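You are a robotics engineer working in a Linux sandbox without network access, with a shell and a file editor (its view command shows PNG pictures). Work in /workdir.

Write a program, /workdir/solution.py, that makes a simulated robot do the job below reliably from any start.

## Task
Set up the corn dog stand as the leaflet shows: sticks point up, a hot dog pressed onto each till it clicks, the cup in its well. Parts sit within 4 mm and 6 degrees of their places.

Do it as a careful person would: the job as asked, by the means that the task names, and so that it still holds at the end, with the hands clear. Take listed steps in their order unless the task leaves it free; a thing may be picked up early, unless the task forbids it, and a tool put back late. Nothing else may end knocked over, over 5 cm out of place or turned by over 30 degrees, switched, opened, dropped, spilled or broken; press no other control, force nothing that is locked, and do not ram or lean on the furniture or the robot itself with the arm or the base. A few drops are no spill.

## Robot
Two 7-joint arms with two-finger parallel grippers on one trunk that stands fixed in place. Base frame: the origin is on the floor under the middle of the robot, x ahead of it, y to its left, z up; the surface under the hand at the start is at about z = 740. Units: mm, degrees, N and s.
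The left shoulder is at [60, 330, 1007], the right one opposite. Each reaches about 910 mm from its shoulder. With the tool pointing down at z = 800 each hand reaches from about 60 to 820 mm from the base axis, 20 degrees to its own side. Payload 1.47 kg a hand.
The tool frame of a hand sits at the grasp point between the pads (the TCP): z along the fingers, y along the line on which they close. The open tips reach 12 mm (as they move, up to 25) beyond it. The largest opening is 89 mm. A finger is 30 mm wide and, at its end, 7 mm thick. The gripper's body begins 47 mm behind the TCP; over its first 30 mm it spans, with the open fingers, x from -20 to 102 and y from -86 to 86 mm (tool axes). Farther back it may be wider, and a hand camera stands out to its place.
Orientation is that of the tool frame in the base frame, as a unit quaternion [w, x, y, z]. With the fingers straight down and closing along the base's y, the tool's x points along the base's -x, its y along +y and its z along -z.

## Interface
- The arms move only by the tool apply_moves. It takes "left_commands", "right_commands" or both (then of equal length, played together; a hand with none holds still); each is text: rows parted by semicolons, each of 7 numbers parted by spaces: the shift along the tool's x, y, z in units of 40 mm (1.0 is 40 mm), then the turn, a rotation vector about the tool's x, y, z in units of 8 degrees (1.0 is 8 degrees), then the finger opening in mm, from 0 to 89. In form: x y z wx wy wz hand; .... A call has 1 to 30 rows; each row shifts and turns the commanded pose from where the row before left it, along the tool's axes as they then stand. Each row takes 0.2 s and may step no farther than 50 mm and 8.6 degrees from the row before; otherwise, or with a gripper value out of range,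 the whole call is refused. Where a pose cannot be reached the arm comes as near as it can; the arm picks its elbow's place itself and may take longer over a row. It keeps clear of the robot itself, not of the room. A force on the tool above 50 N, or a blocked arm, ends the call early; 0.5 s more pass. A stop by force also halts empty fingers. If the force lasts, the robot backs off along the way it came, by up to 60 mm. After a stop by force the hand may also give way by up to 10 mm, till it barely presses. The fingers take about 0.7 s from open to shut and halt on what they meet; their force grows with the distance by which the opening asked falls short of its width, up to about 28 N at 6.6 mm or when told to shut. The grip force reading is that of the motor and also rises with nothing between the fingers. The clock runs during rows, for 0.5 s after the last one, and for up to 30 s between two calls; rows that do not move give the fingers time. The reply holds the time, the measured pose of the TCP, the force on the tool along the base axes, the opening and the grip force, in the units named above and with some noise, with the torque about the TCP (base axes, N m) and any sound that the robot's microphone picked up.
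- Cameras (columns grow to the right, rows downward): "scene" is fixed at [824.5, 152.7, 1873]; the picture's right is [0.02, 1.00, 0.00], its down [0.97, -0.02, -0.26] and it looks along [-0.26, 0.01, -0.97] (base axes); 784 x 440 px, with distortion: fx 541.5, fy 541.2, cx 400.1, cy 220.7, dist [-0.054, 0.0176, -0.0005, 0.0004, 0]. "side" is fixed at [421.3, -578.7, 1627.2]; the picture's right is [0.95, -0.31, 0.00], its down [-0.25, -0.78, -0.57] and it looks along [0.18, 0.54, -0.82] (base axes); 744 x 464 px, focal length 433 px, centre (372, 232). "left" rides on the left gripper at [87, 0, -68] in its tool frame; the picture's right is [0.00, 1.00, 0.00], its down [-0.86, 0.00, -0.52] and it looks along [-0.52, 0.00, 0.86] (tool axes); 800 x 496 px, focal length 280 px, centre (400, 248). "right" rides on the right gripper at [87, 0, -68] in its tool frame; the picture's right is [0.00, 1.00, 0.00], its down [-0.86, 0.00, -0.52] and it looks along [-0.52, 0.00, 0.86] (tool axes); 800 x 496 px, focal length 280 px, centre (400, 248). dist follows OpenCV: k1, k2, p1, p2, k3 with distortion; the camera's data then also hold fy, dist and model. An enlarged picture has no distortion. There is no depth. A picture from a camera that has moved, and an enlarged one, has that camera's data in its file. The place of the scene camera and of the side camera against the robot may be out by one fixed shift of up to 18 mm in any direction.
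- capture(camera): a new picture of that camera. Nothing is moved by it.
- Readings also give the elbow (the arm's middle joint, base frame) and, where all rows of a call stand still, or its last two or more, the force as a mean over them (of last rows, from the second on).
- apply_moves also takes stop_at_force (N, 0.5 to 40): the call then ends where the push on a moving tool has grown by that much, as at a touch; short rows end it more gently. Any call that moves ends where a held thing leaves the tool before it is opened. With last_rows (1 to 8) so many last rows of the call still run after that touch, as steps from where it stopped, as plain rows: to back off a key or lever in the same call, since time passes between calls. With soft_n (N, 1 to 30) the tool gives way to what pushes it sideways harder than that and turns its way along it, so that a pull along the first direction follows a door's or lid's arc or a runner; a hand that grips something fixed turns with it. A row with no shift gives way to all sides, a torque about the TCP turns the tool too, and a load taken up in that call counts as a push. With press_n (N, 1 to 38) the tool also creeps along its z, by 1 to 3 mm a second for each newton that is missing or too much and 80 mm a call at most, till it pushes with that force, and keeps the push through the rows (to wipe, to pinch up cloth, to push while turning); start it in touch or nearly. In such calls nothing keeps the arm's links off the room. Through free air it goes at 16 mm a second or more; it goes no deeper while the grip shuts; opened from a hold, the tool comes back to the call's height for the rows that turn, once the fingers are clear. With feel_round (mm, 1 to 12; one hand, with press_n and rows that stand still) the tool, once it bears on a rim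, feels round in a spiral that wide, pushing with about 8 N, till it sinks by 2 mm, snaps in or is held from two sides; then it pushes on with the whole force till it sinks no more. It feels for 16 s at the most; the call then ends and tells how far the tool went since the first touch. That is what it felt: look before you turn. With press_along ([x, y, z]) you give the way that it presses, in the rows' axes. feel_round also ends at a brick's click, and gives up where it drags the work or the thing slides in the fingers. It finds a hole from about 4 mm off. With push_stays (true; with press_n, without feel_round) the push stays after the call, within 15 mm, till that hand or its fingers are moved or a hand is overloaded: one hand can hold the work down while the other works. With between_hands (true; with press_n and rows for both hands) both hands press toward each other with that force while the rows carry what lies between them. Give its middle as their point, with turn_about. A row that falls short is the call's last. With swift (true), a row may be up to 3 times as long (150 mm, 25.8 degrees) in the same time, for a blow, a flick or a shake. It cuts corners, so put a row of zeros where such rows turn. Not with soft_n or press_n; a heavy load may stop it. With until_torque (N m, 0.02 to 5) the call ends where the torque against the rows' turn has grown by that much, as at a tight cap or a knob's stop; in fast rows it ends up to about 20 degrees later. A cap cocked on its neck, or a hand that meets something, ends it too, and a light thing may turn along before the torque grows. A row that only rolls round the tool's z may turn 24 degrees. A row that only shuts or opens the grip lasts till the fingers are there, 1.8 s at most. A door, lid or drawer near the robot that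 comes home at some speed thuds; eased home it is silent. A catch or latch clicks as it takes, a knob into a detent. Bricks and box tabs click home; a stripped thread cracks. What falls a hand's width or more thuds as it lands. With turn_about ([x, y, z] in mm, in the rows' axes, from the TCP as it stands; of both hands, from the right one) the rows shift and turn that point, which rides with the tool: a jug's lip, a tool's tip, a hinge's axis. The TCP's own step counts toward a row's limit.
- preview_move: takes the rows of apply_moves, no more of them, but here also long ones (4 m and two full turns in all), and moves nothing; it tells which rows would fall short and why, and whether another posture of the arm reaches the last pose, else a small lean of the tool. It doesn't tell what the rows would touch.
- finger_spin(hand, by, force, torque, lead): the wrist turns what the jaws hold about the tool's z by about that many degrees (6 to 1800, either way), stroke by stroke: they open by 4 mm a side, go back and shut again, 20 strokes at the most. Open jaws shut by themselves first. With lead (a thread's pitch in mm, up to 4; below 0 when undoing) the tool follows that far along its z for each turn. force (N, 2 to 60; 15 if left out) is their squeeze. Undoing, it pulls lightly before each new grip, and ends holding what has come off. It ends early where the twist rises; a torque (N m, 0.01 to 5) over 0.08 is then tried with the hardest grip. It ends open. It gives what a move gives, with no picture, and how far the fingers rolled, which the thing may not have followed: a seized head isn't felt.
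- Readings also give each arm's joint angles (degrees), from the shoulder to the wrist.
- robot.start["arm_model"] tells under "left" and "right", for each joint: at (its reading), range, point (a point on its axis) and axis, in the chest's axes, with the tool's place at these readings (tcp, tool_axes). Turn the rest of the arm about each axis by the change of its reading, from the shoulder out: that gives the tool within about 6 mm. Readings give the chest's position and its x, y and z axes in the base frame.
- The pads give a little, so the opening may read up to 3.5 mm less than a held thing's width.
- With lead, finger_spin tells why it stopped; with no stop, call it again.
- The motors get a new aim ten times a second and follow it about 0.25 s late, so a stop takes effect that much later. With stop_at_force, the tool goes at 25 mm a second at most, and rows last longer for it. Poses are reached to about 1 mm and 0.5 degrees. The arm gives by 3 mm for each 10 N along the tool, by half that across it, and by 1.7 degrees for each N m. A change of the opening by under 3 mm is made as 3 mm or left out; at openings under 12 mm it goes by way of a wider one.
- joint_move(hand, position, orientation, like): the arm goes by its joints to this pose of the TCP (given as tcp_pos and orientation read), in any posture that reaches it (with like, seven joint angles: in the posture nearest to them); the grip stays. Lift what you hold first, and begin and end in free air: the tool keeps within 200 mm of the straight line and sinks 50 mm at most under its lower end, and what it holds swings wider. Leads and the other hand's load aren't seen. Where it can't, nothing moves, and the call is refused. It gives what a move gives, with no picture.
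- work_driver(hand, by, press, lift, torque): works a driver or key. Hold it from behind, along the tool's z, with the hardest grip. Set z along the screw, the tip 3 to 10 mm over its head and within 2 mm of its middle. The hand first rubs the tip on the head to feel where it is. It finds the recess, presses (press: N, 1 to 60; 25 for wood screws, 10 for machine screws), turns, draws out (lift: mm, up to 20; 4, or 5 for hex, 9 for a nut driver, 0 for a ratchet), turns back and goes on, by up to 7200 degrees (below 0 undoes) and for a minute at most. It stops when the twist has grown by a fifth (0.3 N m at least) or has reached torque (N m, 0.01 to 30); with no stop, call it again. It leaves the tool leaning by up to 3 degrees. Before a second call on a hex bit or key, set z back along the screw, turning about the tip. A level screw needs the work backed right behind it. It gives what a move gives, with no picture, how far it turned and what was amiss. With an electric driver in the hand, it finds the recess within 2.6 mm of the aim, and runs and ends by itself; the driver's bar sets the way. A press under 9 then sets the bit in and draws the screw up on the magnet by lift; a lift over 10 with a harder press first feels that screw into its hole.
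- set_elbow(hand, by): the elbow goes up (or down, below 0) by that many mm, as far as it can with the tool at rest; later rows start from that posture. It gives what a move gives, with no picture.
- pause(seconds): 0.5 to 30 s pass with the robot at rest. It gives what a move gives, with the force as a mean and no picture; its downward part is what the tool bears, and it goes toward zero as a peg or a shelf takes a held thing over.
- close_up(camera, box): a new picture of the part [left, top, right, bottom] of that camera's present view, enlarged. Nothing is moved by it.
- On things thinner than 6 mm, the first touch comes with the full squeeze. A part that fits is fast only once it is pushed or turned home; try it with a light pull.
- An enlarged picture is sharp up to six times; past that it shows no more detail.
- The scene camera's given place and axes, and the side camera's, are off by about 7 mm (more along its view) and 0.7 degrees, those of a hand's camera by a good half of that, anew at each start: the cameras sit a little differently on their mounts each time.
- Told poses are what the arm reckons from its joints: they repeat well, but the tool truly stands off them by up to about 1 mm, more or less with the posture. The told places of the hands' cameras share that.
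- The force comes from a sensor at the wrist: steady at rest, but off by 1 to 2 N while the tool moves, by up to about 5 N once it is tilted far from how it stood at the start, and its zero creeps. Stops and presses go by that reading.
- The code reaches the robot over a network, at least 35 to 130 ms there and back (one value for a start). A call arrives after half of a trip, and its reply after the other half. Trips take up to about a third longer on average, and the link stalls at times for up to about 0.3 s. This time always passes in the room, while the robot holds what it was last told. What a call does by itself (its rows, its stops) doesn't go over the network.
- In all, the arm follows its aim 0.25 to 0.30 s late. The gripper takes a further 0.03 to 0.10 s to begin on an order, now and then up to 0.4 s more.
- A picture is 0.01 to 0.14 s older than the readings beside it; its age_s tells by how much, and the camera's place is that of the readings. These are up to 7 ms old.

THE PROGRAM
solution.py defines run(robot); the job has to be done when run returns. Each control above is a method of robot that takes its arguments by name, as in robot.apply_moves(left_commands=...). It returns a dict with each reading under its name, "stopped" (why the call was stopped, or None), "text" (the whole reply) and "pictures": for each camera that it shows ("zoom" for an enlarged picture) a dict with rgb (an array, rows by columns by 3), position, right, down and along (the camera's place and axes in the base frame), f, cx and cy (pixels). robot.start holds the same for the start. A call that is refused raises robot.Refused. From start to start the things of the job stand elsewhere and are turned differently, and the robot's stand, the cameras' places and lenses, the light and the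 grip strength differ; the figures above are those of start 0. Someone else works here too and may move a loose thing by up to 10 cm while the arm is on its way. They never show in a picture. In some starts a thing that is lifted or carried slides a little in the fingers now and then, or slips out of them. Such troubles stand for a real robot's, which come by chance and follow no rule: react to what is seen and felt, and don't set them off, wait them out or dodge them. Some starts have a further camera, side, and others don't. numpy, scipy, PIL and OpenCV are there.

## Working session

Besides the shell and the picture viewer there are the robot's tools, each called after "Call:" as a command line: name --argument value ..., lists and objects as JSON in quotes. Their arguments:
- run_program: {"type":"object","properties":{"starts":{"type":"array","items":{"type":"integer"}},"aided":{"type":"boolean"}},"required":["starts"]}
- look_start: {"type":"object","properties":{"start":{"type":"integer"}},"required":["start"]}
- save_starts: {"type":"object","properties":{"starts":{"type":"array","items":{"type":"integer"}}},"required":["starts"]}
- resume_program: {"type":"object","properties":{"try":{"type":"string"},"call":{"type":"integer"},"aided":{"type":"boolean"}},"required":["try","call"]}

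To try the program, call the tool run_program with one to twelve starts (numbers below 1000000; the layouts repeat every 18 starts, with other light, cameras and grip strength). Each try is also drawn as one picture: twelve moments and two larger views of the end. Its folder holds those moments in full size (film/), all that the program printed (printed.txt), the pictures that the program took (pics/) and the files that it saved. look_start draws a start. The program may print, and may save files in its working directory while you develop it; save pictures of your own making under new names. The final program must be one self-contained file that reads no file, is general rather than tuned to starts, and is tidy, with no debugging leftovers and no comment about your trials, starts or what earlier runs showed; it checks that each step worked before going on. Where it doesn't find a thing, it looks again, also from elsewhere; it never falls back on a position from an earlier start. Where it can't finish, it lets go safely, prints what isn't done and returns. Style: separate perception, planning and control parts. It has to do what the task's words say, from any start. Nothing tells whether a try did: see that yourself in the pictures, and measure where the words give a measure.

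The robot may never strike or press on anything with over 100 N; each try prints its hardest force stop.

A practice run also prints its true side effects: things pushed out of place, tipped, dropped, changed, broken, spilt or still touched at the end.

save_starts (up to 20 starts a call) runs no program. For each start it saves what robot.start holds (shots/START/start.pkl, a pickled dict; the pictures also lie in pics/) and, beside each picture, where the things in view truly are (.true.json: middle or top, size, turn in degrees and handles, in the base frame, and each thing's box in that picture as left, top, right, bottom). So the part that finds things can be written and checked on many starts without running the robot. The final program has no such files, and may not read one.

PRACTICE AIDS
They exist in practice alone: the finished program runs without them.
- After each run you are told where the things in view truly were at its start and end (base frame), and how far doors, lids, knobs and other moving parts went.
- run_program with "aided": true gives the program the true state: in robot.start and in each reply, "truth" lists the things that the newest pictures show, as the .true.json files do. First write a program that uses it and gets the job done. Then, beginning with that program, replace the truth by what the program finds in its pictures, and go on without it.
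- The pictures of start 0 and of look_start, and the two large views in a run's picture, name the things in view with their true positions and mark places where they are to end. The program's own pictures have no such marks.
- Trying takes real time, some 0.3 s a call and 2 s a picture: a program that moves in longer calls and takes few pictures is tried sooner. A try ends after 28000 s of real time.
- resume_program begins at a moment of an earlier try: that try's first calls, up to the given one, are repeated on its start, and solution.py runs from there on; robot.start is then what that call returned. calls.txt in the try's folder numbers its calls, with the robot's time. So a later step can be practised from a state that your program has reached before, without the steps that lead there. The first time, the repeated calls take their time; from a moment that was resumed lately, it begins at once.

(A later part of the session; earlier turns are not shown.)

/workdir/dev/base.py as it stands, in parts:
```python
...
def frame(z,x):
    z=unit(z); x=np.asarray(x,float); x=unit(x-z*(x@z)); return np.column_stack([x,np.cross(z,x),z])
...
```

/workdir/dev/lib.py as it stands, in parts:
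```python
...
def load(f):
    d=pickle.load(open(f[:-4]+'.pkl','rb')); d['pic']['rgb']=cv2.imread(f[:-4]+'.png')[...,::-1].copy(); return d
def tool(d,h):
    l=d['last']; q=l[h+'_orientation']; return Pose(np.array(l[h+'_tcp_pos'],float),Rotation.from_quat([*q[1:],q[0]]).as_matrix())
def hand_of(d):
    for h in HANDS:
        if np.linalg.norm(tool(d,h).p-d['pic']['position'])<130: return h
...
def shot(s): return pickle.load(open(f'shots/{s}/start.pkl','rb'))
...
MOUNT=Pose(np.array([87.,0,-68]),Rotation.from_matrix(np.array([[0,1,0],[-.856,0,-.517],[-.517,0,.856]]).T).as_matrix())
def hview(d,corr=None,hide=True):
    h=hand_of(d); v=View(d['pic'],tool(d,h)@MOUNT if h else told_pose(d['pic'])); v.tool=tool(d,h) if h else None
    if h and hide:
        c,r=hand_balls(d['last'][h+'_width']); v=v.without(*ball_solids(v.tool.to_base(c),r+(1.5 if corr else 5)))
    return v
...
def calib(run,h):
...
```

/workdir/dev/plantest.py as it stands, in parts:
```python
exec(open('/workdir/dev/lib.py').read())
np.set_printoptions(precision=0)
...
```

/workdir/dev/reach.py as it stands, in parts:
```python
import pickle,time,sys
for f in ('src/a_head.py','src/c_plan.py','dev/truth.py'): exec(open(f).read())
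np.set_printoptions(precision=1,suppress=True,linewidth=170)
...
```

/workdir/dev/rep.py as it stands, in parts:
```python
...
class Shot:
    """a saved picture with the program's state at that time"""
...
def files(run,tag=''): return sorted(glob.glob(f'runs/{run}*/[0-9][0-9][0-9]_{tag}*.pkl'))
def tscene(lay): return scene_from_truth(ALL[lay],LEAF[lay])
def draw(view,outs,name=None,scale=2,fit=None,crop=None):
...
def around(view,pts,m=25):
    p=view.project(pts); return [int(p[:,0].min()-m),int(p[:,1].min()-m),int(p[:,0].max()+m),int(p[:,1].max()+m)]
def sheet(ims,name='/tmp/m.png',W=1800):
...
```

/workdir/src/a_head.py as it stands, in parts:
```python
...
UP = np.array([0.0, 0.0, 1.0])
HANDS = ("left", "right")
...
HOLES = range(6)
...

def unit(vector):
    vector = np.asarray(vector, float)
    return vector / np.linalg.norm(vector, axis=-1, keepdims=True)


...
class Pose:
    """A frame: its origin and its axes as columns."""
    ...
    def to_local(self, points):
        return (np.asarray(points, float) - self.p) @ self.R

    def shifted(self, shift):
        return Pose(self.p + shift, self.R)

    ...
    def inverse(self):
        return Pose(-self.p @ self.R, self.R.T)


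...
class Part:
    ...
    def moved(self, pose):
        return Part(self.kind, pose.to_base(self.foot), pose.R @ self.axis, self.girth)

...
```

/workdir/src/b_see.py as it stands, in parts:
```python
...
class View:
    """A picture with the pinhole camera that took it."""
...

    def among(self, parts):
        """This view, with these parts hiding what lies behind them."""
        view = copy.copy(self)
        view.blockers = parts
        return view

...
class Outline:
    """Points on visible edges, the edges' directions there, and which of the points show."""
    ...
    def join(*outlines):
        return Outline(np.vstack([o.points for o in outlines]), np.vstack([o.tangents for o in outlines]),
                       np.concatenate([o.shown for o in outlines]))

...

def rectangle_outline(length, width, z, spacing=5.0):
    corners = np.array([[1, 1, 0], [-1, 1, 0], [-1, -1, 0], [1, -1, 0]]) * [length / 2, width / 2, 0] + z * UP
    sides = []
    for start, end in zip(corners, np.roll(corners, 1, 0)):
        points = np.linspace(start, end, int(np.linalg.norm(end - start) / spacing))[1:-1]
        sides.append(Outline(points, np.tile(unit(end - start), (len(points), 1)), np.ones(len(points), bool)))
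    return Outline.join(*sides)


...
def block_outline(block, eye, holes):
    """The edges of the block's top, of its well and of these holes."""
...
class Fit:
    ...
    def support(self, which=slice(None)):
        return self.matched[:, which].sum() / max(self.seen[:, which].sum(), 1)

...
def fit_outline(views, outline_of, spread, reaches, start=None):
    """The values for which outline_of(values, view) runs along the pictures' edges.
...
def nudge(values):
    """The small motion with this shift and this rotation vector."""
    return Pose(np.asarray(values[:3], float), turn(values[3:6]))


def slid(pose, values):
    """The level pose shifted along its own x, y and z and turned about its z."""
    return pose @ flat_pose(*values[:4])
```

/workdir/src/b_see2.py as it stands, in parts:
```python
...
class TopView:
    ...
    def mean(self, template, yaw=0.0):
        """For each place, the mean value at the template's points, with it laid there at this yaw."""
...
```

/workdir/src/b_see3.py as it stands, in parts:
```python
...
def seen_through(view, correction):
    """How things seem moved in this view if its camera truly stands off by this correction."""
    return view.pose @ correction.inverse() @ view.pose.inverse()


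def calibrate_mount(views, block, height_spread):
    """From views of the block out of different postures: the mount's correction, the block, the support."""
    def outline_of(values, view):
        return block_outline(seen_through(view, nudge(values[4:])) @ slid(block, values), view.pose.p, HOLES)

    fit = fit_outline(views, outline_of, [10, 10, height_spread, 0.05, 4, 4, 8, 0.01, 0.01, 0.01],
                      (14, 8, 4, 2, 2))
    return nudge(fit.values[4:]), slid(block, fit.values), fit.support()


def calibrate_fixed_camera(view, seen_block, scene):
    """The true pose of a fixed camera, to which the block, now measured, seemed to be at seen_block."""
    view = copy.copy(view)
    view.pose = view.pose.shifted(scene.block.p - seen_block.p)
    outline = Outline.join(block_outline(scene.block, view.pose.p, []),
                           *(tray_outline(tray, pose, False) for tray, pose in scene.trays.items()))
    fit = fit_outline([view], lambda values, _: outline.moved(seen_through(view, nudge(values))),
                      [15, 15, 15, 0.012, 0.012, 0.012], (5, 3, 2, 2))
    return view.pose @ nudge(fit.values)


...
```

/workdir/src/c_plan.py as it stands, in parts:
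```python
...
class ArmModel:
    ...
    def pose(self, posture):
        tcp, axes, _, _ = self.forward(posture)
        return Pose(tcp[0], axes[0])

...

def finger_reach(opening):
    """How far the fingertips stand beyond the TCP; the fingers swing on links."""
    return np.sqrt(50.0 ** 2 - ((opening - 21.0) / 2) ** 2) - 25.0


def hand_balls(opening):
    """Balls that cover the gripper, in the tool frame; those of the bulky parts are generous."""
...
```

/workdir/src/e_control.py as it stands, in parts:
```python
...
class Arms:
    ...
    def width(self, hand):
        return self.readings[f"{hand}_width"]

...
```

View /tmp/m.png

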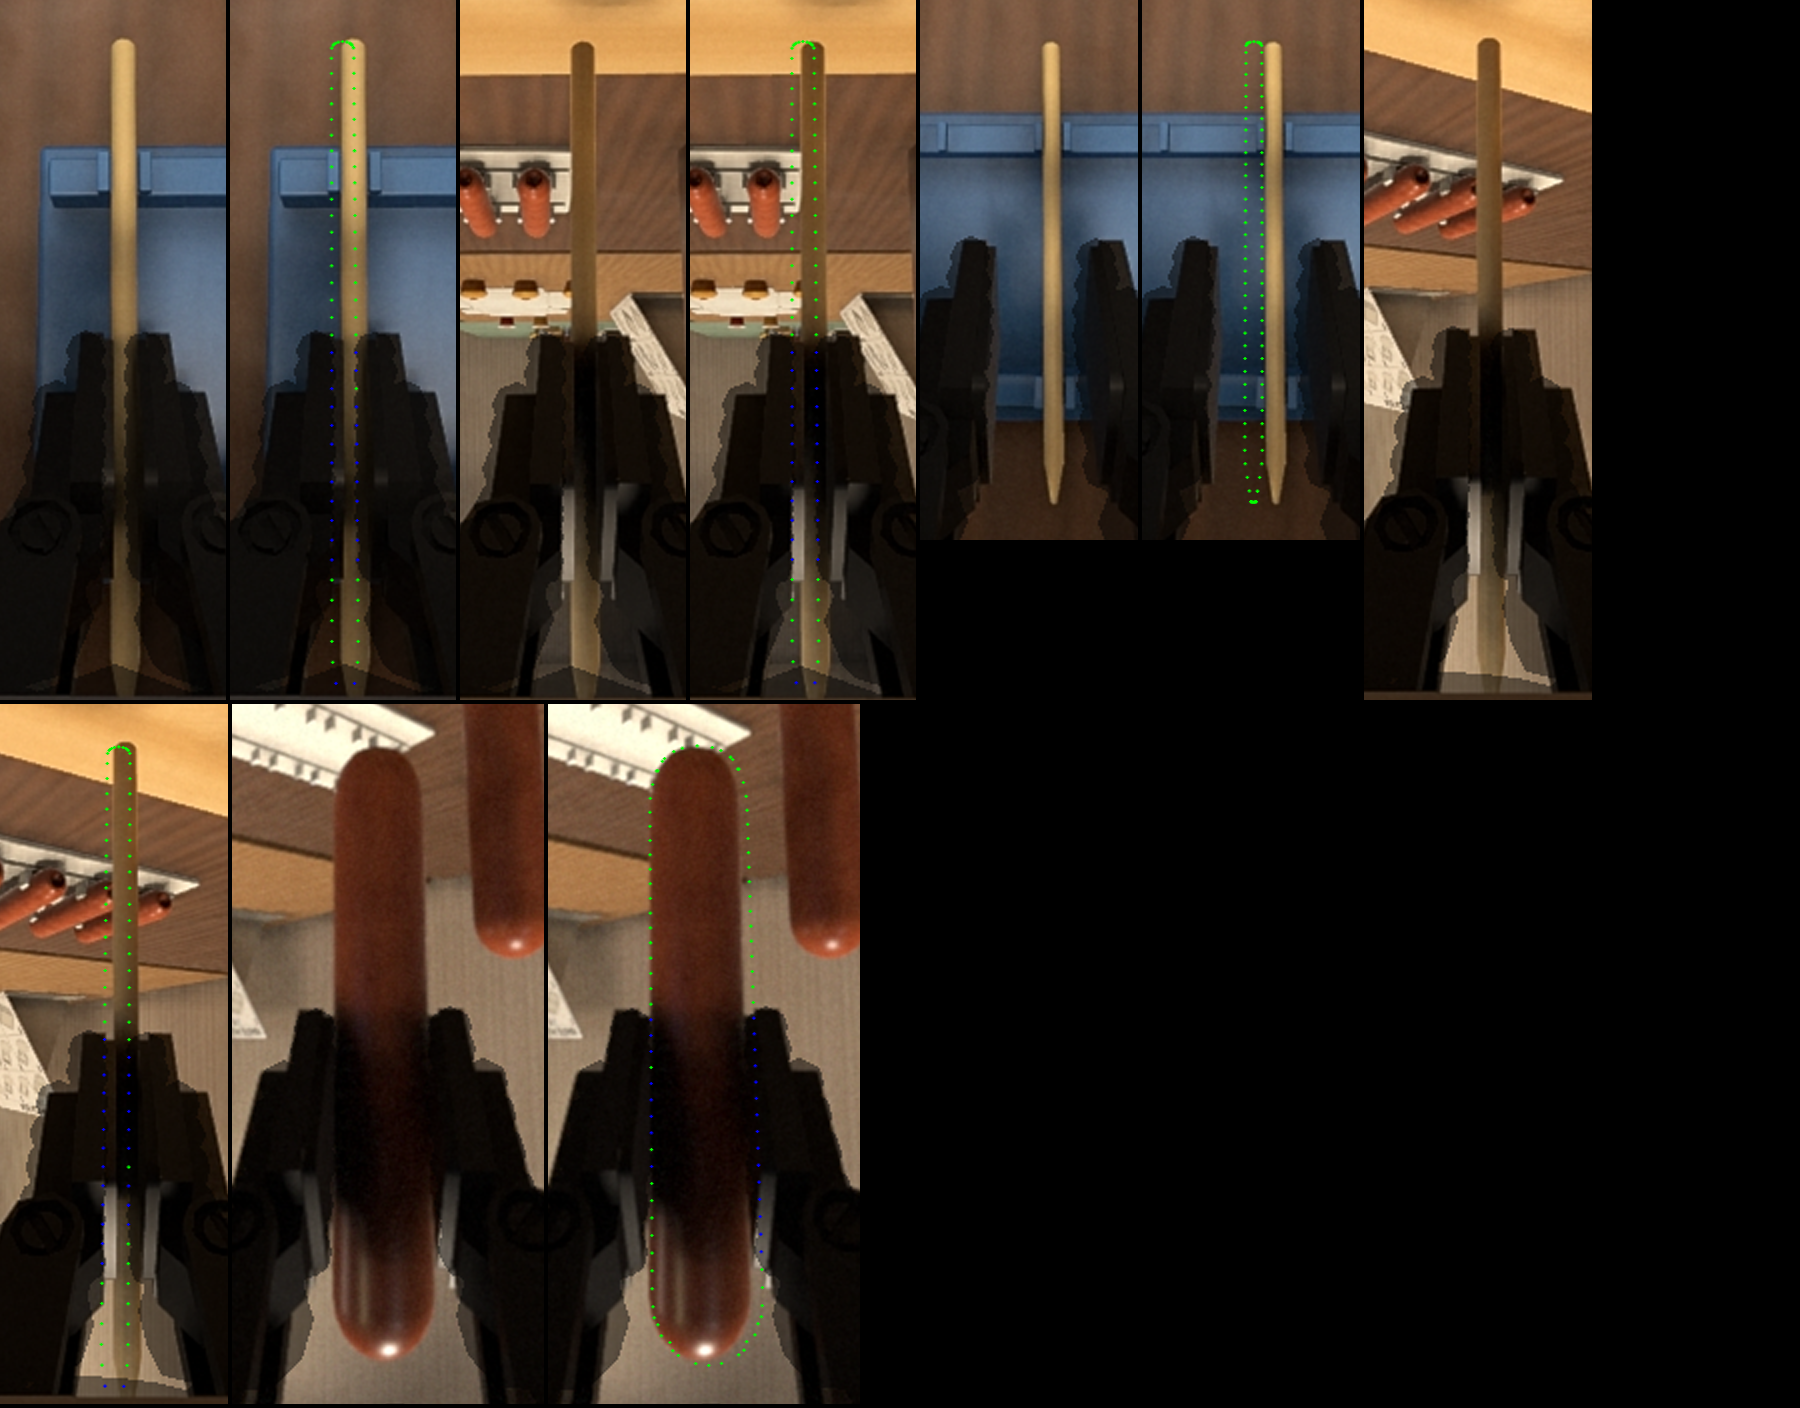

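```bash
cd /workdir && cat > /tmp/b.py <<'E'
import pickle,glob,sys
for run in sys.argv[1:]:
    last={}
    for f in sorted(glob.glob(f'runs/{run}/[0-9][0-9][0-9]_*.pkl')):
        for t in pickle.load(open(f,'rb'))['truth'] or []:
            if t['name'] in ('stick rest','ribbed board','skewer block','leaflet'):
                k=(t['centre'][:2],t['yaw'])
                if last.get(t['name'])!=k: print(run,f.split('/')[-1][:-4],t['name'],k)
                last[t['name']]=k
E
python /tmp/b.py 013_start2 013_start1; awk 'NR>=145 && NR<=158 || NR>=243 && NR<=254' runs/013_start2/printed.txt | cut -c1-170 | sed 's/   */ /g'
```

```text
013_start2 001_overviews skewer block ([531.0, -86.0], 1.0)
013_start2 002_calibrate stick rest ([523.0, 245.0], -90.0)
013_start2 002_calibrate ribbed board ([476.0, -353.0], -91.0)
013_start2 003_calibrate leaflet ([844.0, 23.0], -85.0)
013_start2 034_take stick rest ([525.0, 245.0], -90.0)
013_start2 043_take stick rest ([526.0, 245.0], -90.0)
013_start2 047_take stick rest ([528.0, 245.0], -90.0)
013_start2 048_bring_above stick rest ([527.0, 245.0], -90.0)
013_start2 054_take stick rest ([529.0, 245.0], -90.0)
013_start2 059_take stick rest ([531.0, 245.0], -90.0)
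013_start2 063_bring_above skewer block ([531.0, -85.0], 1.0)
013_start2 068_take stick rest ([532.0, 245.0], -90.0)
013_start2 103_take ribbed board ([475.0, -353.0], -91.0)
013_start2 123_take ribbed board ([474.0, -353.0], -91.0)
013_start2 128_rods_on_tray ribbed board ([472.0, -353.0], -92.0)
013_start2 131_take ribbed board ([471.0, -353.0], -92.0)
013_start1 001_overviews skewer block ([721.0, 38.0], -73.0)
013_start1 002_calibrate stick rest ([700.0, 338.0], -92.0)
013_start1 002_calibrate ribbed board ([681.0, -243.0], -89.0)
013_start1 003_calibrate leaflet ([984.0, 3.0], -85.0)
013_start1 036_bring_above skewer block ([724.0, 30.0], -73.0)
013_start1 043_confirm stick rest ([699.0, 338.0], -92.0)
013_start1 045_take stick rest ([700.0, 338.0], -92.0)
013_start1 049_take stick rest ([699.0, 338.0], -92.0)
013_start1 057_take stick rest ([698.0, 338.0], -92.0)
013_start1 116_leave_upright skewer block ([725.0, 30.0], -73.0)
013_start1 201_confirm skewer block ([724.0, 30.0], -73.0)
 . find_tray [520. 244. 740.] 0.0 
 . find_tray [ 474. -352. 740.] 0.0 
== CHOOSE stick left [413. 244.6 761. ] direct True cost 0.3 lean 40 foot [65.1 0. 74.7] (0.3s)
 72 126.3 fingers<take l [ 341.1 620.5 1072. ] F [0.12, -0.11, -0.16] w 19.6 0.0 
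 73 128.3 J take<fetch l [412.7 221.4 836.7] F [0.1, -0.1, -0.1] w 19.6 0.0 
 74 0.0 PIC 033_take left
 . measure_lying stick mid [416.6 244.5 761. ] ax [ 0. -57. 0.] g0.95 err [ 1.6 -0.5 -0. ] tilt 90 74/74 11/11 11/11 v[ 0. -3.5 0.2 -0.1 0. 1.7] 
 75 129.3 take<fetch l [416.8 221.7 835.5] F [0.1, 0.2, -0.2] w 19.6 0.1 
 76 132.3 take<fetch l [416.9 222.4 776.6] F [-0.1, 0.1, -0.2] w 19.6 0.1 
 77 133.6 fingers<take l [416.8 222.4 776.7] F [-0.13, 0.04, -0.11] w 5.6 23.9 
 78 0.0 PIC 034_take left
 . check_in_hand stick mid [416.7 245. 761. ] ax [ 0. -57. -0.] g0.95 err [-0.3 -0. 0. ] tilt 90 | False 9/46 1/11 0/0 v[-0. 0.1 -0.5 0. 0. 0.1] 
 79 135.4 take<fetch l [416.3 221.7 836.3] F [-0.1, 0.0, -0.2] w 5.6 23.8 
 80 137.4 J bring_above<set_in l [471.7 37.3 896.6] F [0.4, -0.8, 0.1] w 5.6 24.0 
 151 237.9 J take<fetch l [460.3 -26.1 846.9] F [0.1, -0.2, -0.1] w 20.0 0.1 
 152 239.9 J take<fetch l [499.5 221.5 836.6] F [0.2, -0.3, 0.3] w 20.0 0.0 
 153 0.0 PIC 046_take left
 . measure_lying stick mid [505.1 244.4 760.9] ax [ 0. -57. 0.] g0.96 err [ 1.1 -0.6 -0.1] tilt 90 72/74 11/11 11/11 v[-0.1 -5.6 0.2 0. 0. 0.2] 
 154 241.1 take<fetch l [504.8 221.3 836.1] F [-0.1, 0.0, 0.0] w 20.0 0.0 
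 155 244.9 take<fetch l [504.8 222.5 776.3] F [-0.3, 0.0, 0.1] w 20.0 0.1 
 156 246.1 fingers<take l [505.3 222.3 776.3] F [0.25, -0.15, 0.14] w 5.6 24.2 
 157 0.0 PIC 047_take left
 . check_in_hand stick mid [505.3 245. 761. ] ax [ 0. -57. -0.] g0.96 err [-0.7 -0. -0. ] tilt 90 | False 14/46 2/11 0/0 v[-0. 0.2 -0.6 0. 0. -0.3] 
 158 247.9 take<fetch l [505.2 221.7 835.7] F [-0.2, 0.1, -0.2] w 5.6 23.9 
 159 249.8 J bring_above<set_in l [472. -10.7 927.8] F [-0.2, -0.2, 0.0] w 5.6 24.1 
 160 251.9 J bring_above<set_in l [502. -72.9 893.7] F [-0.6, 0.0, 0.1] w 5.6 23.6 
```

```bash
cd /workdir && cat > /tmp/a.py <<'E'
exec(open('/workdir/dev/rep.py').read())
def finger_outline(w,thick=7.0,half=15.0,back=20.0):
    tip=finger_reach(w); outs=[]
    for s in (1,-1):
        pts=np.array([[-half,s*w/2,tip-back],[-half,s*w/2,tip],[half,s*w/2,tip],[half,s*(w/2+thick),tip],[half,s*(w/2+thick),tip-back]])
        for a,b in zip(pts,pts[1:]):
            P=np.linspace(a,b,int(np.linalg.norm(b-a)/1.5))[1:-1]
            outs.append(Outline(P,np.tile(unit(b-a),(len(P),1)),np.ones(len(P),bool)))
    return Outline.join(*outs)
ims=[]
for run,n in (('014_start2',1),('013_start1',6),('013_start2',33),('013_start2',97)):
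    s=Shot(run,n); v=s.view; v.open[:]=1; v.rgb=255*(v.rgb/255)**0.5
    o=finger_outline(s.arms.width(s.camera)).moved(s.tool)
    for half in (o.points[:len(o.points)//2],o.points[len(o.points)//2:]):
        ims.append(draw(v,[o],None,4,None,around(v,half,25)))
sheet(ims)
E
OMP_NUM_THREADS=1 python /tmp/a.py
```

```text
(no output)
```

View /tmp/m.png

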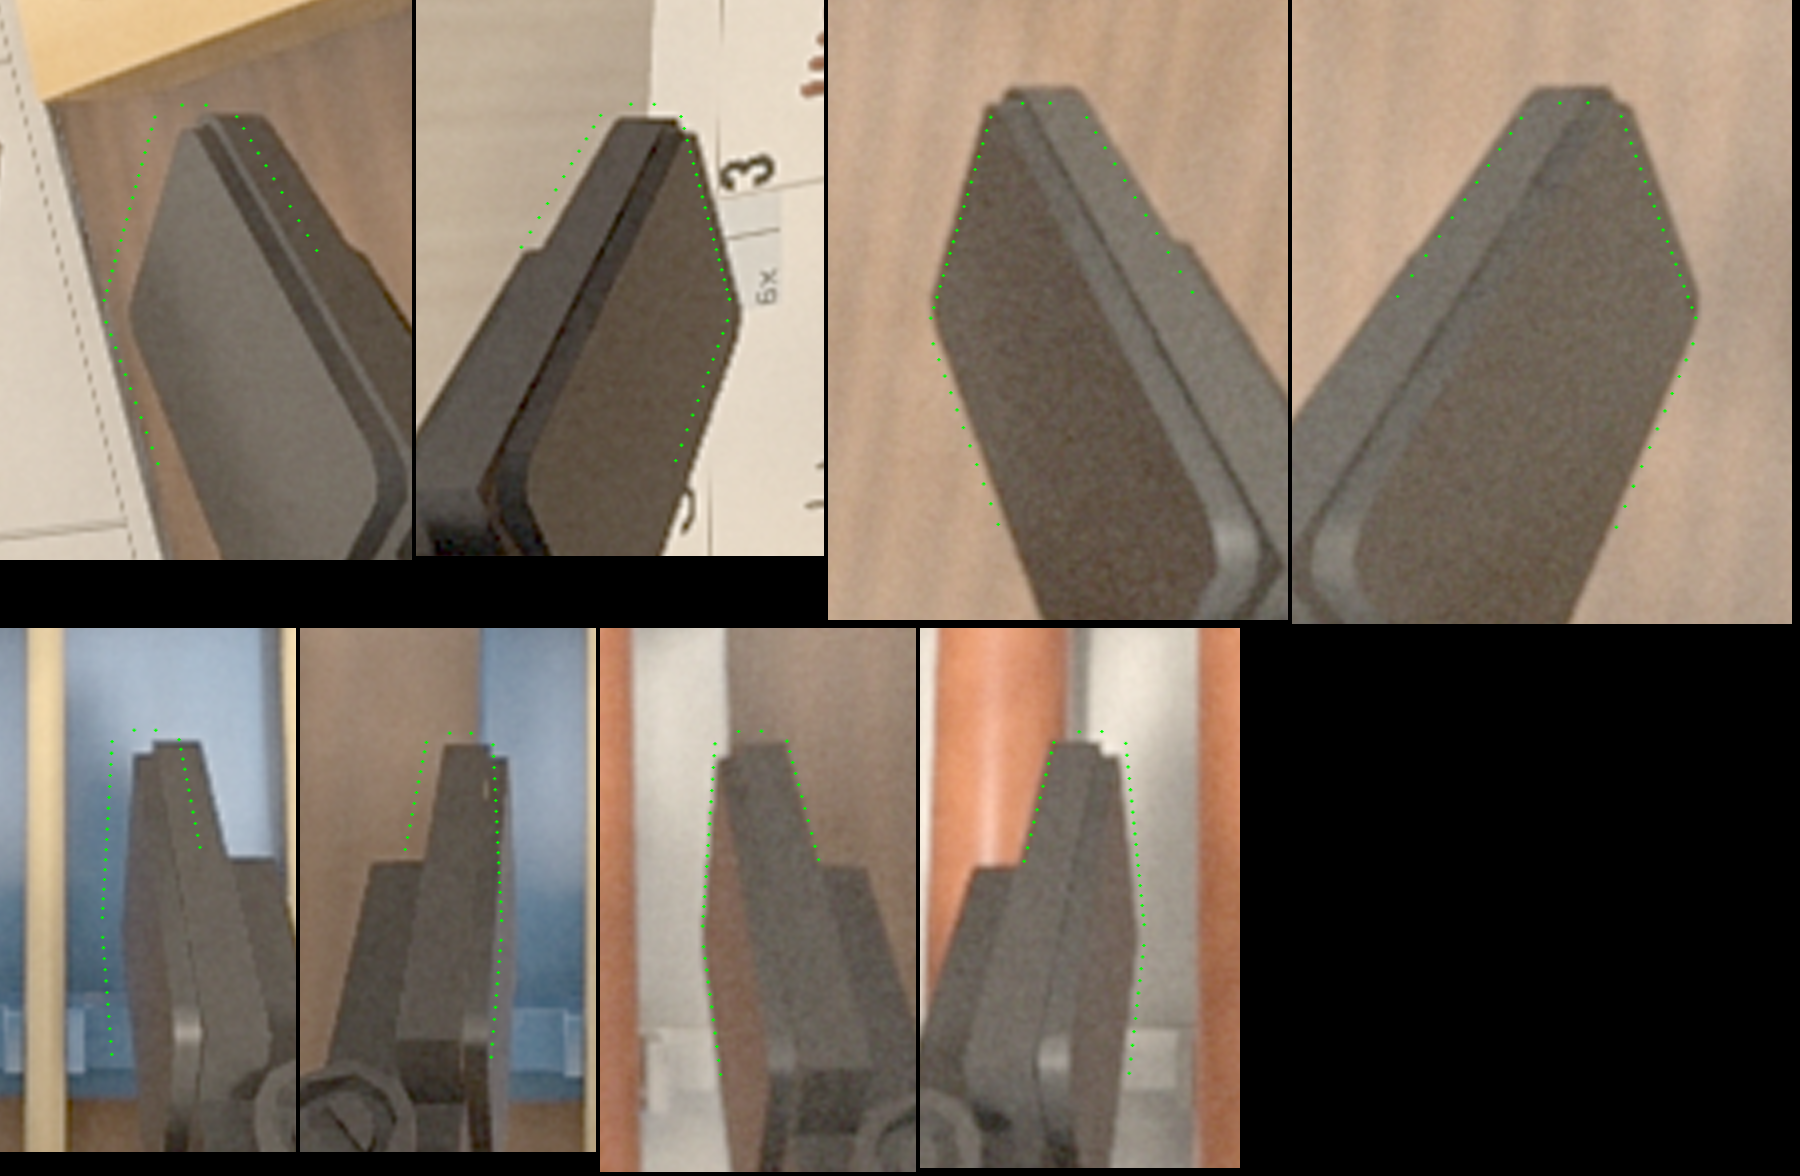

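```bash
cd /workdir && ls shots | sort -n | tr '\n' ' '; cat dev/lib.py | head -60; ls runs/008_start3 | head -30 | tr '\n' ' '
```

```text
0 1 2 3 4 5 6 7 8 9 10 11 12 13 14 15 16 17 import pickle,glob,json,sys,time,os
os.chdir('/workdir')
for f in sorted(glob.glob('src/[a-d]*.py'))+['dev/truth.py','dev/all.py']: exec(compile(open(f).read(),f,'exec'))
np.set_printoptions(precision=1,suppress=True,linewidth=190)
def load(f):
    d=pickle.load(open(f[:-4]+'.pkl','rb')); d['pic']['rgb']=cv2.imread(f[:-4]+'.png')[...,::-1].copy(); return d
def tool(d,h):
    l=d['last']; q=l[h+'_orientation']; return Pose(np.array(l[h+'_tcp_pos'],float),Rotation.from_quat([*q[1:],q[0]]).as_matrix())
def hand_of(d):
    for h in HANDS:
        if np.linalg.norm(tool(d,h).p-d['pic']['position'])<130: return h
def lay_of(run): return int(run.split('start')[1].split('/')[0])%18
def tscene(lay): return scene_from_truth(ALL[lay],LEAF[lay])
def shot(s): return pickle.load(open(f'shots/{s}/start.pkl','rb'))
_st=shot(0); CHEST=Pose(np.array(_st['chest position']),np.array(_st['chest axes']).T)
def models(): return {h:ArmModel(_st['arm_model'][h],CHEST) for h in HANDS}
MOUNT=Pose(np.array([87.,0,-68]),Rotation.from_matrix(np.array([[0,1,0],[-.856,0,-.517],[-.517,0,.856]]).T).as_matrix())
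def hview(d,corr=None,hide=True):
    h=hand_of(d); v=View(d['pic'],tool(d,h)@MOUNT if h else told_pose(d['pic'])); v.tool=tool(d,h) if h else None
    if h and hide:
        c,r=hand_balls(d['last'][h+'_width']); v=v.without(*ball_solids(v.tool.to_base(c),r+(1.5 if corr else 5)))
    return v
def draw(view,outs,name,scale=2,fit=None,crop=None):
    im=view.rgb*(0.55+0.45*view.open[...,None]); im=cv2.resize(im.astype(np.uint8),None,fx=scale,fy=scale,interpolation=cv2.INTER_CUBIC)
    for o in outs:
        p,n,s=in_picture(view,o)
        for i,(a,b) in enumerate(zip(p,s)):
            if abs(a).max()<5000: cv2.circle(im,tuple(int(round(((x+.5)*scale-.5)*16)) for x in a),20,(0,255,0) if b and (fit is None or fit[i]) else (255,0,255) if b else (0,0,255),-1,cv2.LINE_AA,4)
    if crop: im=im[crop[1]*scale:crop[3]*scale,crop[0]*scale:crop[2]*scale]
    cv2.imwrite(name,im[...,::-1])
_cal={}
def calib(run,h):
    if (run,h) not in _cal:
        ds=[load(f) for f in sorted(glob.glob(f'runs/{run}/*calib.png'))]; ds=[d for d in ds if hand_of(d)==h]
        if len(ds)<3: _cal[run,h]=None; return None
        B=tscene(lay_of(run)).block; vs=[hview(d) for d in ds]
        for v in vs: v.pose=v.tool@MOUNT
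        def out(x,v):
            m=v.pose@nudge(x[4:]).inverse()@v.pose.inverse()
            return block_outline(m@slid(B,x),v.pose.p,range(6) if h=='left' else [])
        f=fit_outline(vs,out,[10,10,.02,.05,4,4,4,.01,.01,.01],(14,8,4,2,2))
        _cal[run,h]=(MOUNT@nudge(f.values[4:]),slid(B,f.values))
    return _cal[run,h]
def cview(f):
    d=load(f); h=hand_of(d); c=calib(f.split('/')[1],h)
    if c is None: return None,d
    v=View(d['pic'],tool(d,h)@c[0]); v.tool=tool(d,h); v.hand=h
    cc,r=hand_balls(d['last'][h+'_width']); v=v.without(*ball_solids(v.tool.to_base(cc),r+0.5))
    return v,d
def carries(run):
    fs=sorted(glob.glob(f'runs/{run}/[0-9]*.png'))
    for i,f in enumerate(fs):
        if f.endswith('gripped.png') and fs[i+1].endswith('above.png'):
            yield fs[i-1],f,fs[i+1],[g for g in fs[i+2:i+4] if g.endswith('z.png')]
def toolview(f,mount=None,width=None):
    d=load(f); h=hand_of(d); v=View(d['pic'],calib(f.split('/')[1],h)[0])
    c,r=hand_balls(d['last'][h+'_width']); return v.without(*ball_solids(c,r+0.5))
001_scene.pkl 001_scene.png 002_side.pkl 002_side.png 003_calib.pkl 003_calib.png 004_calib.pkl 004_calib.png 005_calib.pkl 005_calib.png 006_calib.pkl 006_calib.png 007_hover.pkl 007_hover.png 008_gripped.pkl 008_gripped.png 009_above.pkl 009_above.png 010_abovez.pkl 010_abovez.png 011_away.pkl 011_away.png 012_hover.pkl 012_hover.png 013_gripped.pkl 013_gripped.png 014_above.pkl 014_above.png 015_abovez.pkl 015_abovez.png 
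```

```bash
cd /workdir && cat > /tmp/a.py <<'E'
exec(open('/workdir/dev/lib.py').read())
np.set_printoptions(precision=2,suppress=True,linewidth=190)
def fo(w,g):
    px,dz,th,tz,half=14+g[0],1+g[1],7+g[2],finger_reach(w)+g[3],15+g[4]
    outs=[]
    for s in (1,-1):
        y=s*w/2
        for a,b,n in (((-px,y,tz-dz-26),(-px,y,tz-dz-2),14),((2-px,y,tz-dz),(px-3,y,tz-dz),14),((half,y+s*3,tz),(half,y+s*6,tz),5),((half,y+s*th,tz-2),(half,y+s*th,tz-14),10)):
            P=np.linspace(a,b,n); outs.append(Outline(P,np.tile(unit(np.subtract(b,a)),(n,1)),np.ones(n,bool)))
    return Outline.join(*outs)
G=[];
for r in range(1,7):
  for h in HANDS:
    run=f'008_start{r}'; c=calib(run,h)
    if not c: continue
    ds=[load(f) for f in sorted(glob.glob(f'runs/{run}/*calib.png'))]; ds=[d for d in ds if hand_of(d)==h]
    vs=[View(d['pic'],c[0]) for d in ds]; w=np.mean([d['last'][h+'_width'] for d in ds])
    out=lambda x,v: fo(w,x[6:]).moved(seen_through(v,nudge(x[:6])))
    f=fit_outline(vs,out,[3,3,3,.001,.001,.005,.01,.01,.01,.01,.01],(8,5,3,2))
    f=fit_outline(vs,out,[3,3,3,.001,.001,.005,1,1,1,.01,.01],(3,2,2,2),f.values)
    print(run,h,'%.1f'%w,f.values*[1,1,1,57,57,57,1,1,1,1,1],'%.2f'%f.support()); G.append(f.values)
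print(np.mean(G,0),np.std(G,0))
g=np.mean(G,0)[6:]; M=[]
for s in range(18):
    st=shot(s)
    for h in HANDS:
        v=View(st['pictures'][h],MOUNT); w=st[h+'_width']
        out=lambda x,v: fo(w,g).moved(seen_through(v,nudge(x[:6])))
        f=max((fit_outline([v],out,[6,6,10,.001,.001,.008],(10,6,3,2,2),[a,b,c,0,0,0]) for a in (-4,0,4) for b in (-4,4) for c in (-6,6)),key=Fit.merit)
        if f.support()>0.8: M.append(f.values*[1,1,1,57,57,57])
print(len(M),np.mean(M,0),np.std(M,0))
E
OMP_NUM_THREADS=1 python /tmp/a.py
```

```text
008_start2 left 88.8 [ 0.76 -1.03  1.26  0.   -0.   -0.2   0.08 -0.65  0.8  -0.    0.  ] 0.99
008_start2 right 88.8 [ 0.09 -1.15  0.42 -0.   -0.    0.05 -0.08 -0.65  0.79 -0.   -0.  ] 1.00
008_start3 left 88.8 [ 0.02 -0.86  1.19  0.   -0.   -0.07  0.05 -0.76  0.74 -0.    0.  ] 0.95
008_start3 right 88.8 [ 0.49 -0.66  0.73  0.   -0.01  0.05  0.25 -0.85  0.76 -0.    0.  ] 1.00
008_start4 left 88.8 [-0.48 -1.85  0.28 -0.    0.   -0.36 -0.1  -0.54  0.83 -0.   -0.  ] 1.00
008_start5 left 88.7 [-0.45 -1.31  0.28  0.    0.    0.31 -0.01 -0.74  0.71 -0.   -0.  ] 0.98
008_start5 right 88.7 [-0.7  -1.59  1.42  0.    0.    0.08  0.13 -0.78  0.78 -0.    0.  ] 0.99
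008_start6 left 88.8 [-0.39 -1.19  0.5   0.    0.   -0.03  0.13 -0.61  0.84 -0.    0.  ] 0.99
008_start6 right 88.8 [-0.24 -1.29  0.99  0.    0.01  0.04  0.02 -0.78  0.72 -0.   -0.  ] 1.00
[-0.1  -1.21  0.79  0.   -0.   -0.    0.05 -0.71  0.77 -0.   -0.  ] [0.46 0.34 0.42 0.   0.   0.   0.1  0.09 0.04 0.   0.  ]
36 [ 0.53 -0.3   1.13  0.    0.    0.04] [2.5  3.08 4.84 0.   0.   0.27]
```

```bash
cd /workdir && cp -r src /tmp/src_v13 && python - <<'E'
import re
def sub(f,a,b,n=1):
    s=open(f).read(); assert s.count(a)>=1,(f,a); open(f,'w').write(s.replace(a,b) if n==0 else s.replace(a,b,n))
# finger geometry moves to the head
sub('src/c_plan.py','''def finger_reach(opening):
    """How far the fingertips stand beyond the TCP; the fingers swing on links."""
    return np.sqrt(50.0 ** 2 - ((opening - 21.0) / 2) ** 2) - 25.0


''','')
sub('src/a_head.py','''def unit(vector):''','''def finger_reach(opening):
    """How far the fingertips stand beyond the TCP at the most; the fingers swing on links."""
    return np.sqrt(50.0 ** 2 - ((opening - 21.0) / 2) ** 2) - 25.0


def unit(vector):''')
sub('src/b_see.py','''    def among(self, parts):''','''    def posed(self, pose):
        """This view, as taken from that pose."""
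        view = copy.copy(self)
        view.pose = pose
        return view

    def among(self, parts):''')
sub('src/b_see.py','''def rectangle_outline(length, width, z, spacing=5.0):
    corners = np.array([[1, 1, 0], [-1, 1, 0], [-1, -1, 0], [1, -1, 0]]) * [length / 2, width / 2, 0] + z * UP
    sides = []
    for start, end in zip(corners, np.roll(corners, 1, 0)):
        points = np.linspace(start, end, int(np.linalg.norm(end - start) / spacing))[1:-1]
        sides.append(Outline(points, np.tile(unit(end - start), (len(points), 1)), np.ones(len(points), bool)))
    return Outline.join(*sides)
''','''def straight_edges(corners, spacing):
    edges = []
    for start, end in zip(corners, corners[1:]):
        points = np.linspace(start, end, int(np.linalg.norm(end - start) / spacing))[1:-1]
        edges.append(Outline(points, np.tile(unit(end - start), (len(points), 1)), np.ones(len(points), bool)))
    return Outline.join(*edges)


def rectangle_outline(length, width, z):
    corners = np.array([[1, 1, 0], [-1, 1, 0], [-1, -1, 0], [1, -1, 0], [1, 1, 0]])
    return straight_edges(corners * [length / 2, width / 2, 0] + z * UP, 5.0)


def finger_outline(opening):
    """The silhouette of the open fingertips for the hand's own camera, in the tool frame."""
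    corners = np.array([[-14.5, 0, -28], [-14.5, 0, -1.5], [14.5, 0, -1.4], [14.5, 7.8, -1.2], [14.5, 7.8, -16]])
    corners += [0.0, opening / 2, finger_reach(opening)]
    return Outline.join(*(straight_edges(corners * [1, side, 1], 1.3) for side in (1, -1)))
''')
s=open('src/b_see3.py').read()
a=s.index('def calibrate_mount'); b=s.index('def calibrate_fixed_camera')
s=s[:a]+'''def calibrate_on_fingers(views, mount, opening):
    """Where a hand's camera sits, all but a turn about the fingertips, and the support for that."""
    views, fingers = [view.posed(mount) for view in views], finger_outline(opening)
    for view in views:
        view.open = np.ones_like(view.open)

    def fit_from(start, views, reaches):
        return fit_outline(views, lambda values, view: fingers.moved(seen_through(view, nudge(values))),
                           [6, 6, 10, 0.001, 0.001, 0.008], reaches, start)

    starts = itertools.product((-5, 0, 5), (-4, 4), (-7, 7), [0], [0], [0])
    rough = max((fit_from(start, views[:2], (10, 6, 3, 2)) for start in starts), key=Fit.merit)
    fit = fit_from(rough.values, views, (3, 2, 2))
    return mount @ nudge(fit.values), fit.support()


def calibrate_on_block(views, mount, block, height_spread):
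    """From views of the block out of different postures: the mount with that turn, the block, the support."""
    fingertips = Pose(mount.to_local([0.0, 0.0, 5.0]), np.eye(3))

    def correction(values):
        return fingertips @ nudge(values[4:]) @ fingertips.inverse()

    def outline_of(values, view):
        return block_outline(seen_through(view, correction(values)) @ slid(block, values), view.pose.p, HOLES)

    fit = fit_outline(views, outline_of, [10, 10, height_spread, 0.05, 0.03, 0.03, 0.03, 0.01, 0.01, 0.0003],
                      (14, 8, 4, 2, 2))
    return mount @ correction(fit.values), slid(block, fit.values), fit.support()


'''+s[b:]
s=s.replace('''    view = copy.copy(view)
    view.pose = view.pose.shifted(scene.block.p - seen_block.p)
''','''    view = view.posed(view.pose.shifted(scene.block.p - seen_block.p))
''')
open('src/b_see3.py','w').write(s)
E
cat >> dev/rep.py <<'E'
def recal(run,verbose=False):
    """mounts of an old run, calibrated anew"""
    out={}
    for h in HANDS:
        S=[s for s in (Shot(run,f) for f in files(run,'calibrate')) if s.camera==h][:4]
        m0=S[0].cameras.mounts[h]; m,sup=calibrate_on_fingers([s.view for s in S],m0,np.mean([s.arms.width(h) for s in S]))
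        vs=[s.view.posed(s.tool@m) for s in S]; B=tscene(S[0].lay).block
        for hs in (10,0.02):
            m2,b,sup2=calibrate_on_block(vs,m,B,hs)
            if verbose: d=m0.inverse()@m2; print(run,h,'%.2f %.2f'%(sup,sup2),d.p,np.round(Rotation.from_matrix(d.R).as_rotvec()*57.3,2).tolist(),b.p-B.p)
        out[h]=m2
    return out
E
cat > /tmp/a.py <<'E'
exec(open('/workdir/dev/rep.py').read())
M={r:recal(r,True) for r in ('013_start1','013_start2')}
pickle.dump({r:{h:(m.p,m.R) for h,m in v.items()} for r,v in M.items()},open('/tmp/mounts.pkl','wb'))
E
time OMP_NUM_THREADS=1 python /tmp/a.py
cat > /tmp/b.py <<'E'
exec(open('/workdir/dev/lib.py').read())
for r in range(2,7):
  for h in HANDS:
    run=f'008_start{r}'
    ds=[load(f) for f in sorted(glob.glob(f'runs/{run}/*calib.png'))]; ds=[d for d in ds if hand_of(d)==h]
    if len(ds)<3: continue
    vs=[hview(d) for d in ds]; m,sup=calibrate_on_fingers(vs,MOUNT,np.mean([d['last'][h+'_width'] for d in ds])); B=tscene(r).block
    for hs in (10,.02):
        m2,b,sup2=calibrate_on_block([v.posed(v.tool@m) for v in vs],m,B,hs); d=MOUNT.inverse()@m2
        print(run,h,'%.2f %.2f'%(sup,sup2),d.p,np.round(Rotation.from_matrix(d.R).as_rotvec()*57.3,2).tolist(),b.p-B.p,end=' | ' if hs>1 else '\n')
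E
OMP_NUM_THREADS=1 python /tmp/b.py | cut -c1-200
```

```text
013_start1 left 0.99 0.97 [-2.   1.  -3.5] [-0.4, 0.12, -0.19] [0.3 0.4 0.5]
013_start1 left 0.99 0.96 [-1.9  1.1 -3.5] [-0.34, 0.1, -0.19] [0.4 0.3 0. ]
013_start1 right 0.98 0.97 [ 4.9 -0.7  9.7] [0.49, 0.34, 0.31] [-0.1  0.7  2.3]
013_start1 right 0.98 0.87 [ 4.6 -0.5  9.6] [0.65, 0.51, 0.31] [ 1. -0.  0.]
013_start2 left 0.98 0.84 [-2.7  2.5 -4.4] [0.2, -0.05, -0.16] [-1.   0.2 -0.1]
013_start2 left 0.98 0.84 [-2.8  2.5 -4.4] [0.2, -0.05, -0.15] [-1.   0.3 -0. ]
013_start2 right 0.97 0.97 [-0.5 -1.8  1.5] [-0.32, -0.37, 0.17] [-0.2 -0.2  0.2]
013_start2 right 0.97 0.96 [-0.5 -1.9  1.5] [-0.34, -0.38, 0.16] [-0.2 -0.2  0. ]
008_start2 left 1.00 1.00 [-3.   1.9 -4.4] [0.28, -0.15, -0.01] [-1.5  0.2 -0.7] | 008_start2 left 1.00 1.00 [-3.1  1.7 -4.3] [0.19, -0.11, -0.01] [-1.5  0.2 -0. ]
008_start2 right 0.99 0.88 [ 0.2 -0.4  1.4] [-0.23, -0.46, 0.22] [ 0.  -0.3  0.2] | 008_start2 right 0.99 0.88 [ 0.2 -0.4  1.4] [-0.22, -0.46, 0.23] [ 0.  -0.3  0. ]
008_start3 left 0.96 0.99 [ 3.4 -4.  -2. ] [-0.29, -0.15, 0.06] [-0.1  0.7 -0.1] | 008_start3 left 0.96 0.99 [ 3.4 -4.  -2. ] [-0.29, -0.15, 0.06] [-0.1  0.7 -0. ]
008_start3 right 1.00 0.89 [ 2.8  5.2 -1.6] [0.28, -0.13, -0.08] [-0.1 -0.   0.2] | 008_start3 right 1.00 0.89 [ 2.8  5.3 -1.6] [0.31, -0.13, -0.08] [-0.2 -0.2  0. ]
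008_start4 left 0.99 0.99 [ 0.7 -0.9 -2.5] [0.01, 0.0, 0.18] [-1.   0.7 -0.4] | 008_start4 left 0.99 0.99 [ 0.7 -0.9 -2.5] [-0.01, -0.0, 0.18] [-1.   0.7 -0. ]
008_start5 left 0.98 0.99 [2.3 3.9 6.2] [-0.02, -0.02, 0.49] [-0.  -0.1  0. ] | 008_start5 left 0.98 0.99 [2.3 3.9 6.3] [-0.02, -0.03, 0.49] [-0.1 -0.1  0. ]
008_start5 right 0.97 0.89 [ 2.4 -6.1  8.7] [-0.05, 0.08, -0.08] [ 0.1  0.6 -1. ] | 008_start5 right 0.97 0.87 [ 2.4 -6.3  8.8] [-0.19, 0.09, -0.08] [ 0.8  0.4 -0. ]
008_start6 left 0.99 0.99 [ 2.1  3.8 -2.2] [0.07, 0.32, 0.49] [ 0.6  0.2 -0. ] | 008_start6 left 0.99 0.99 [ 2.1  3.8 -2.2] [0.07, 0.32, 0.49] [ 0.6  0.2 -0. ]
008_start6 right 1.00 0.88 [-2.9 -4.9 -3. ] [0.19, -0.07, -0.27] [ 0.1  1.3 -0.4] | 008_start6 right 1.00 0.88 [-2.9 -5.  -2.9] [0.13, -0.07, -0.27] [ 0.1  1.4 -0. ]
real	0m4.470s
user	0m4.159s
sys	0m0.199s
```

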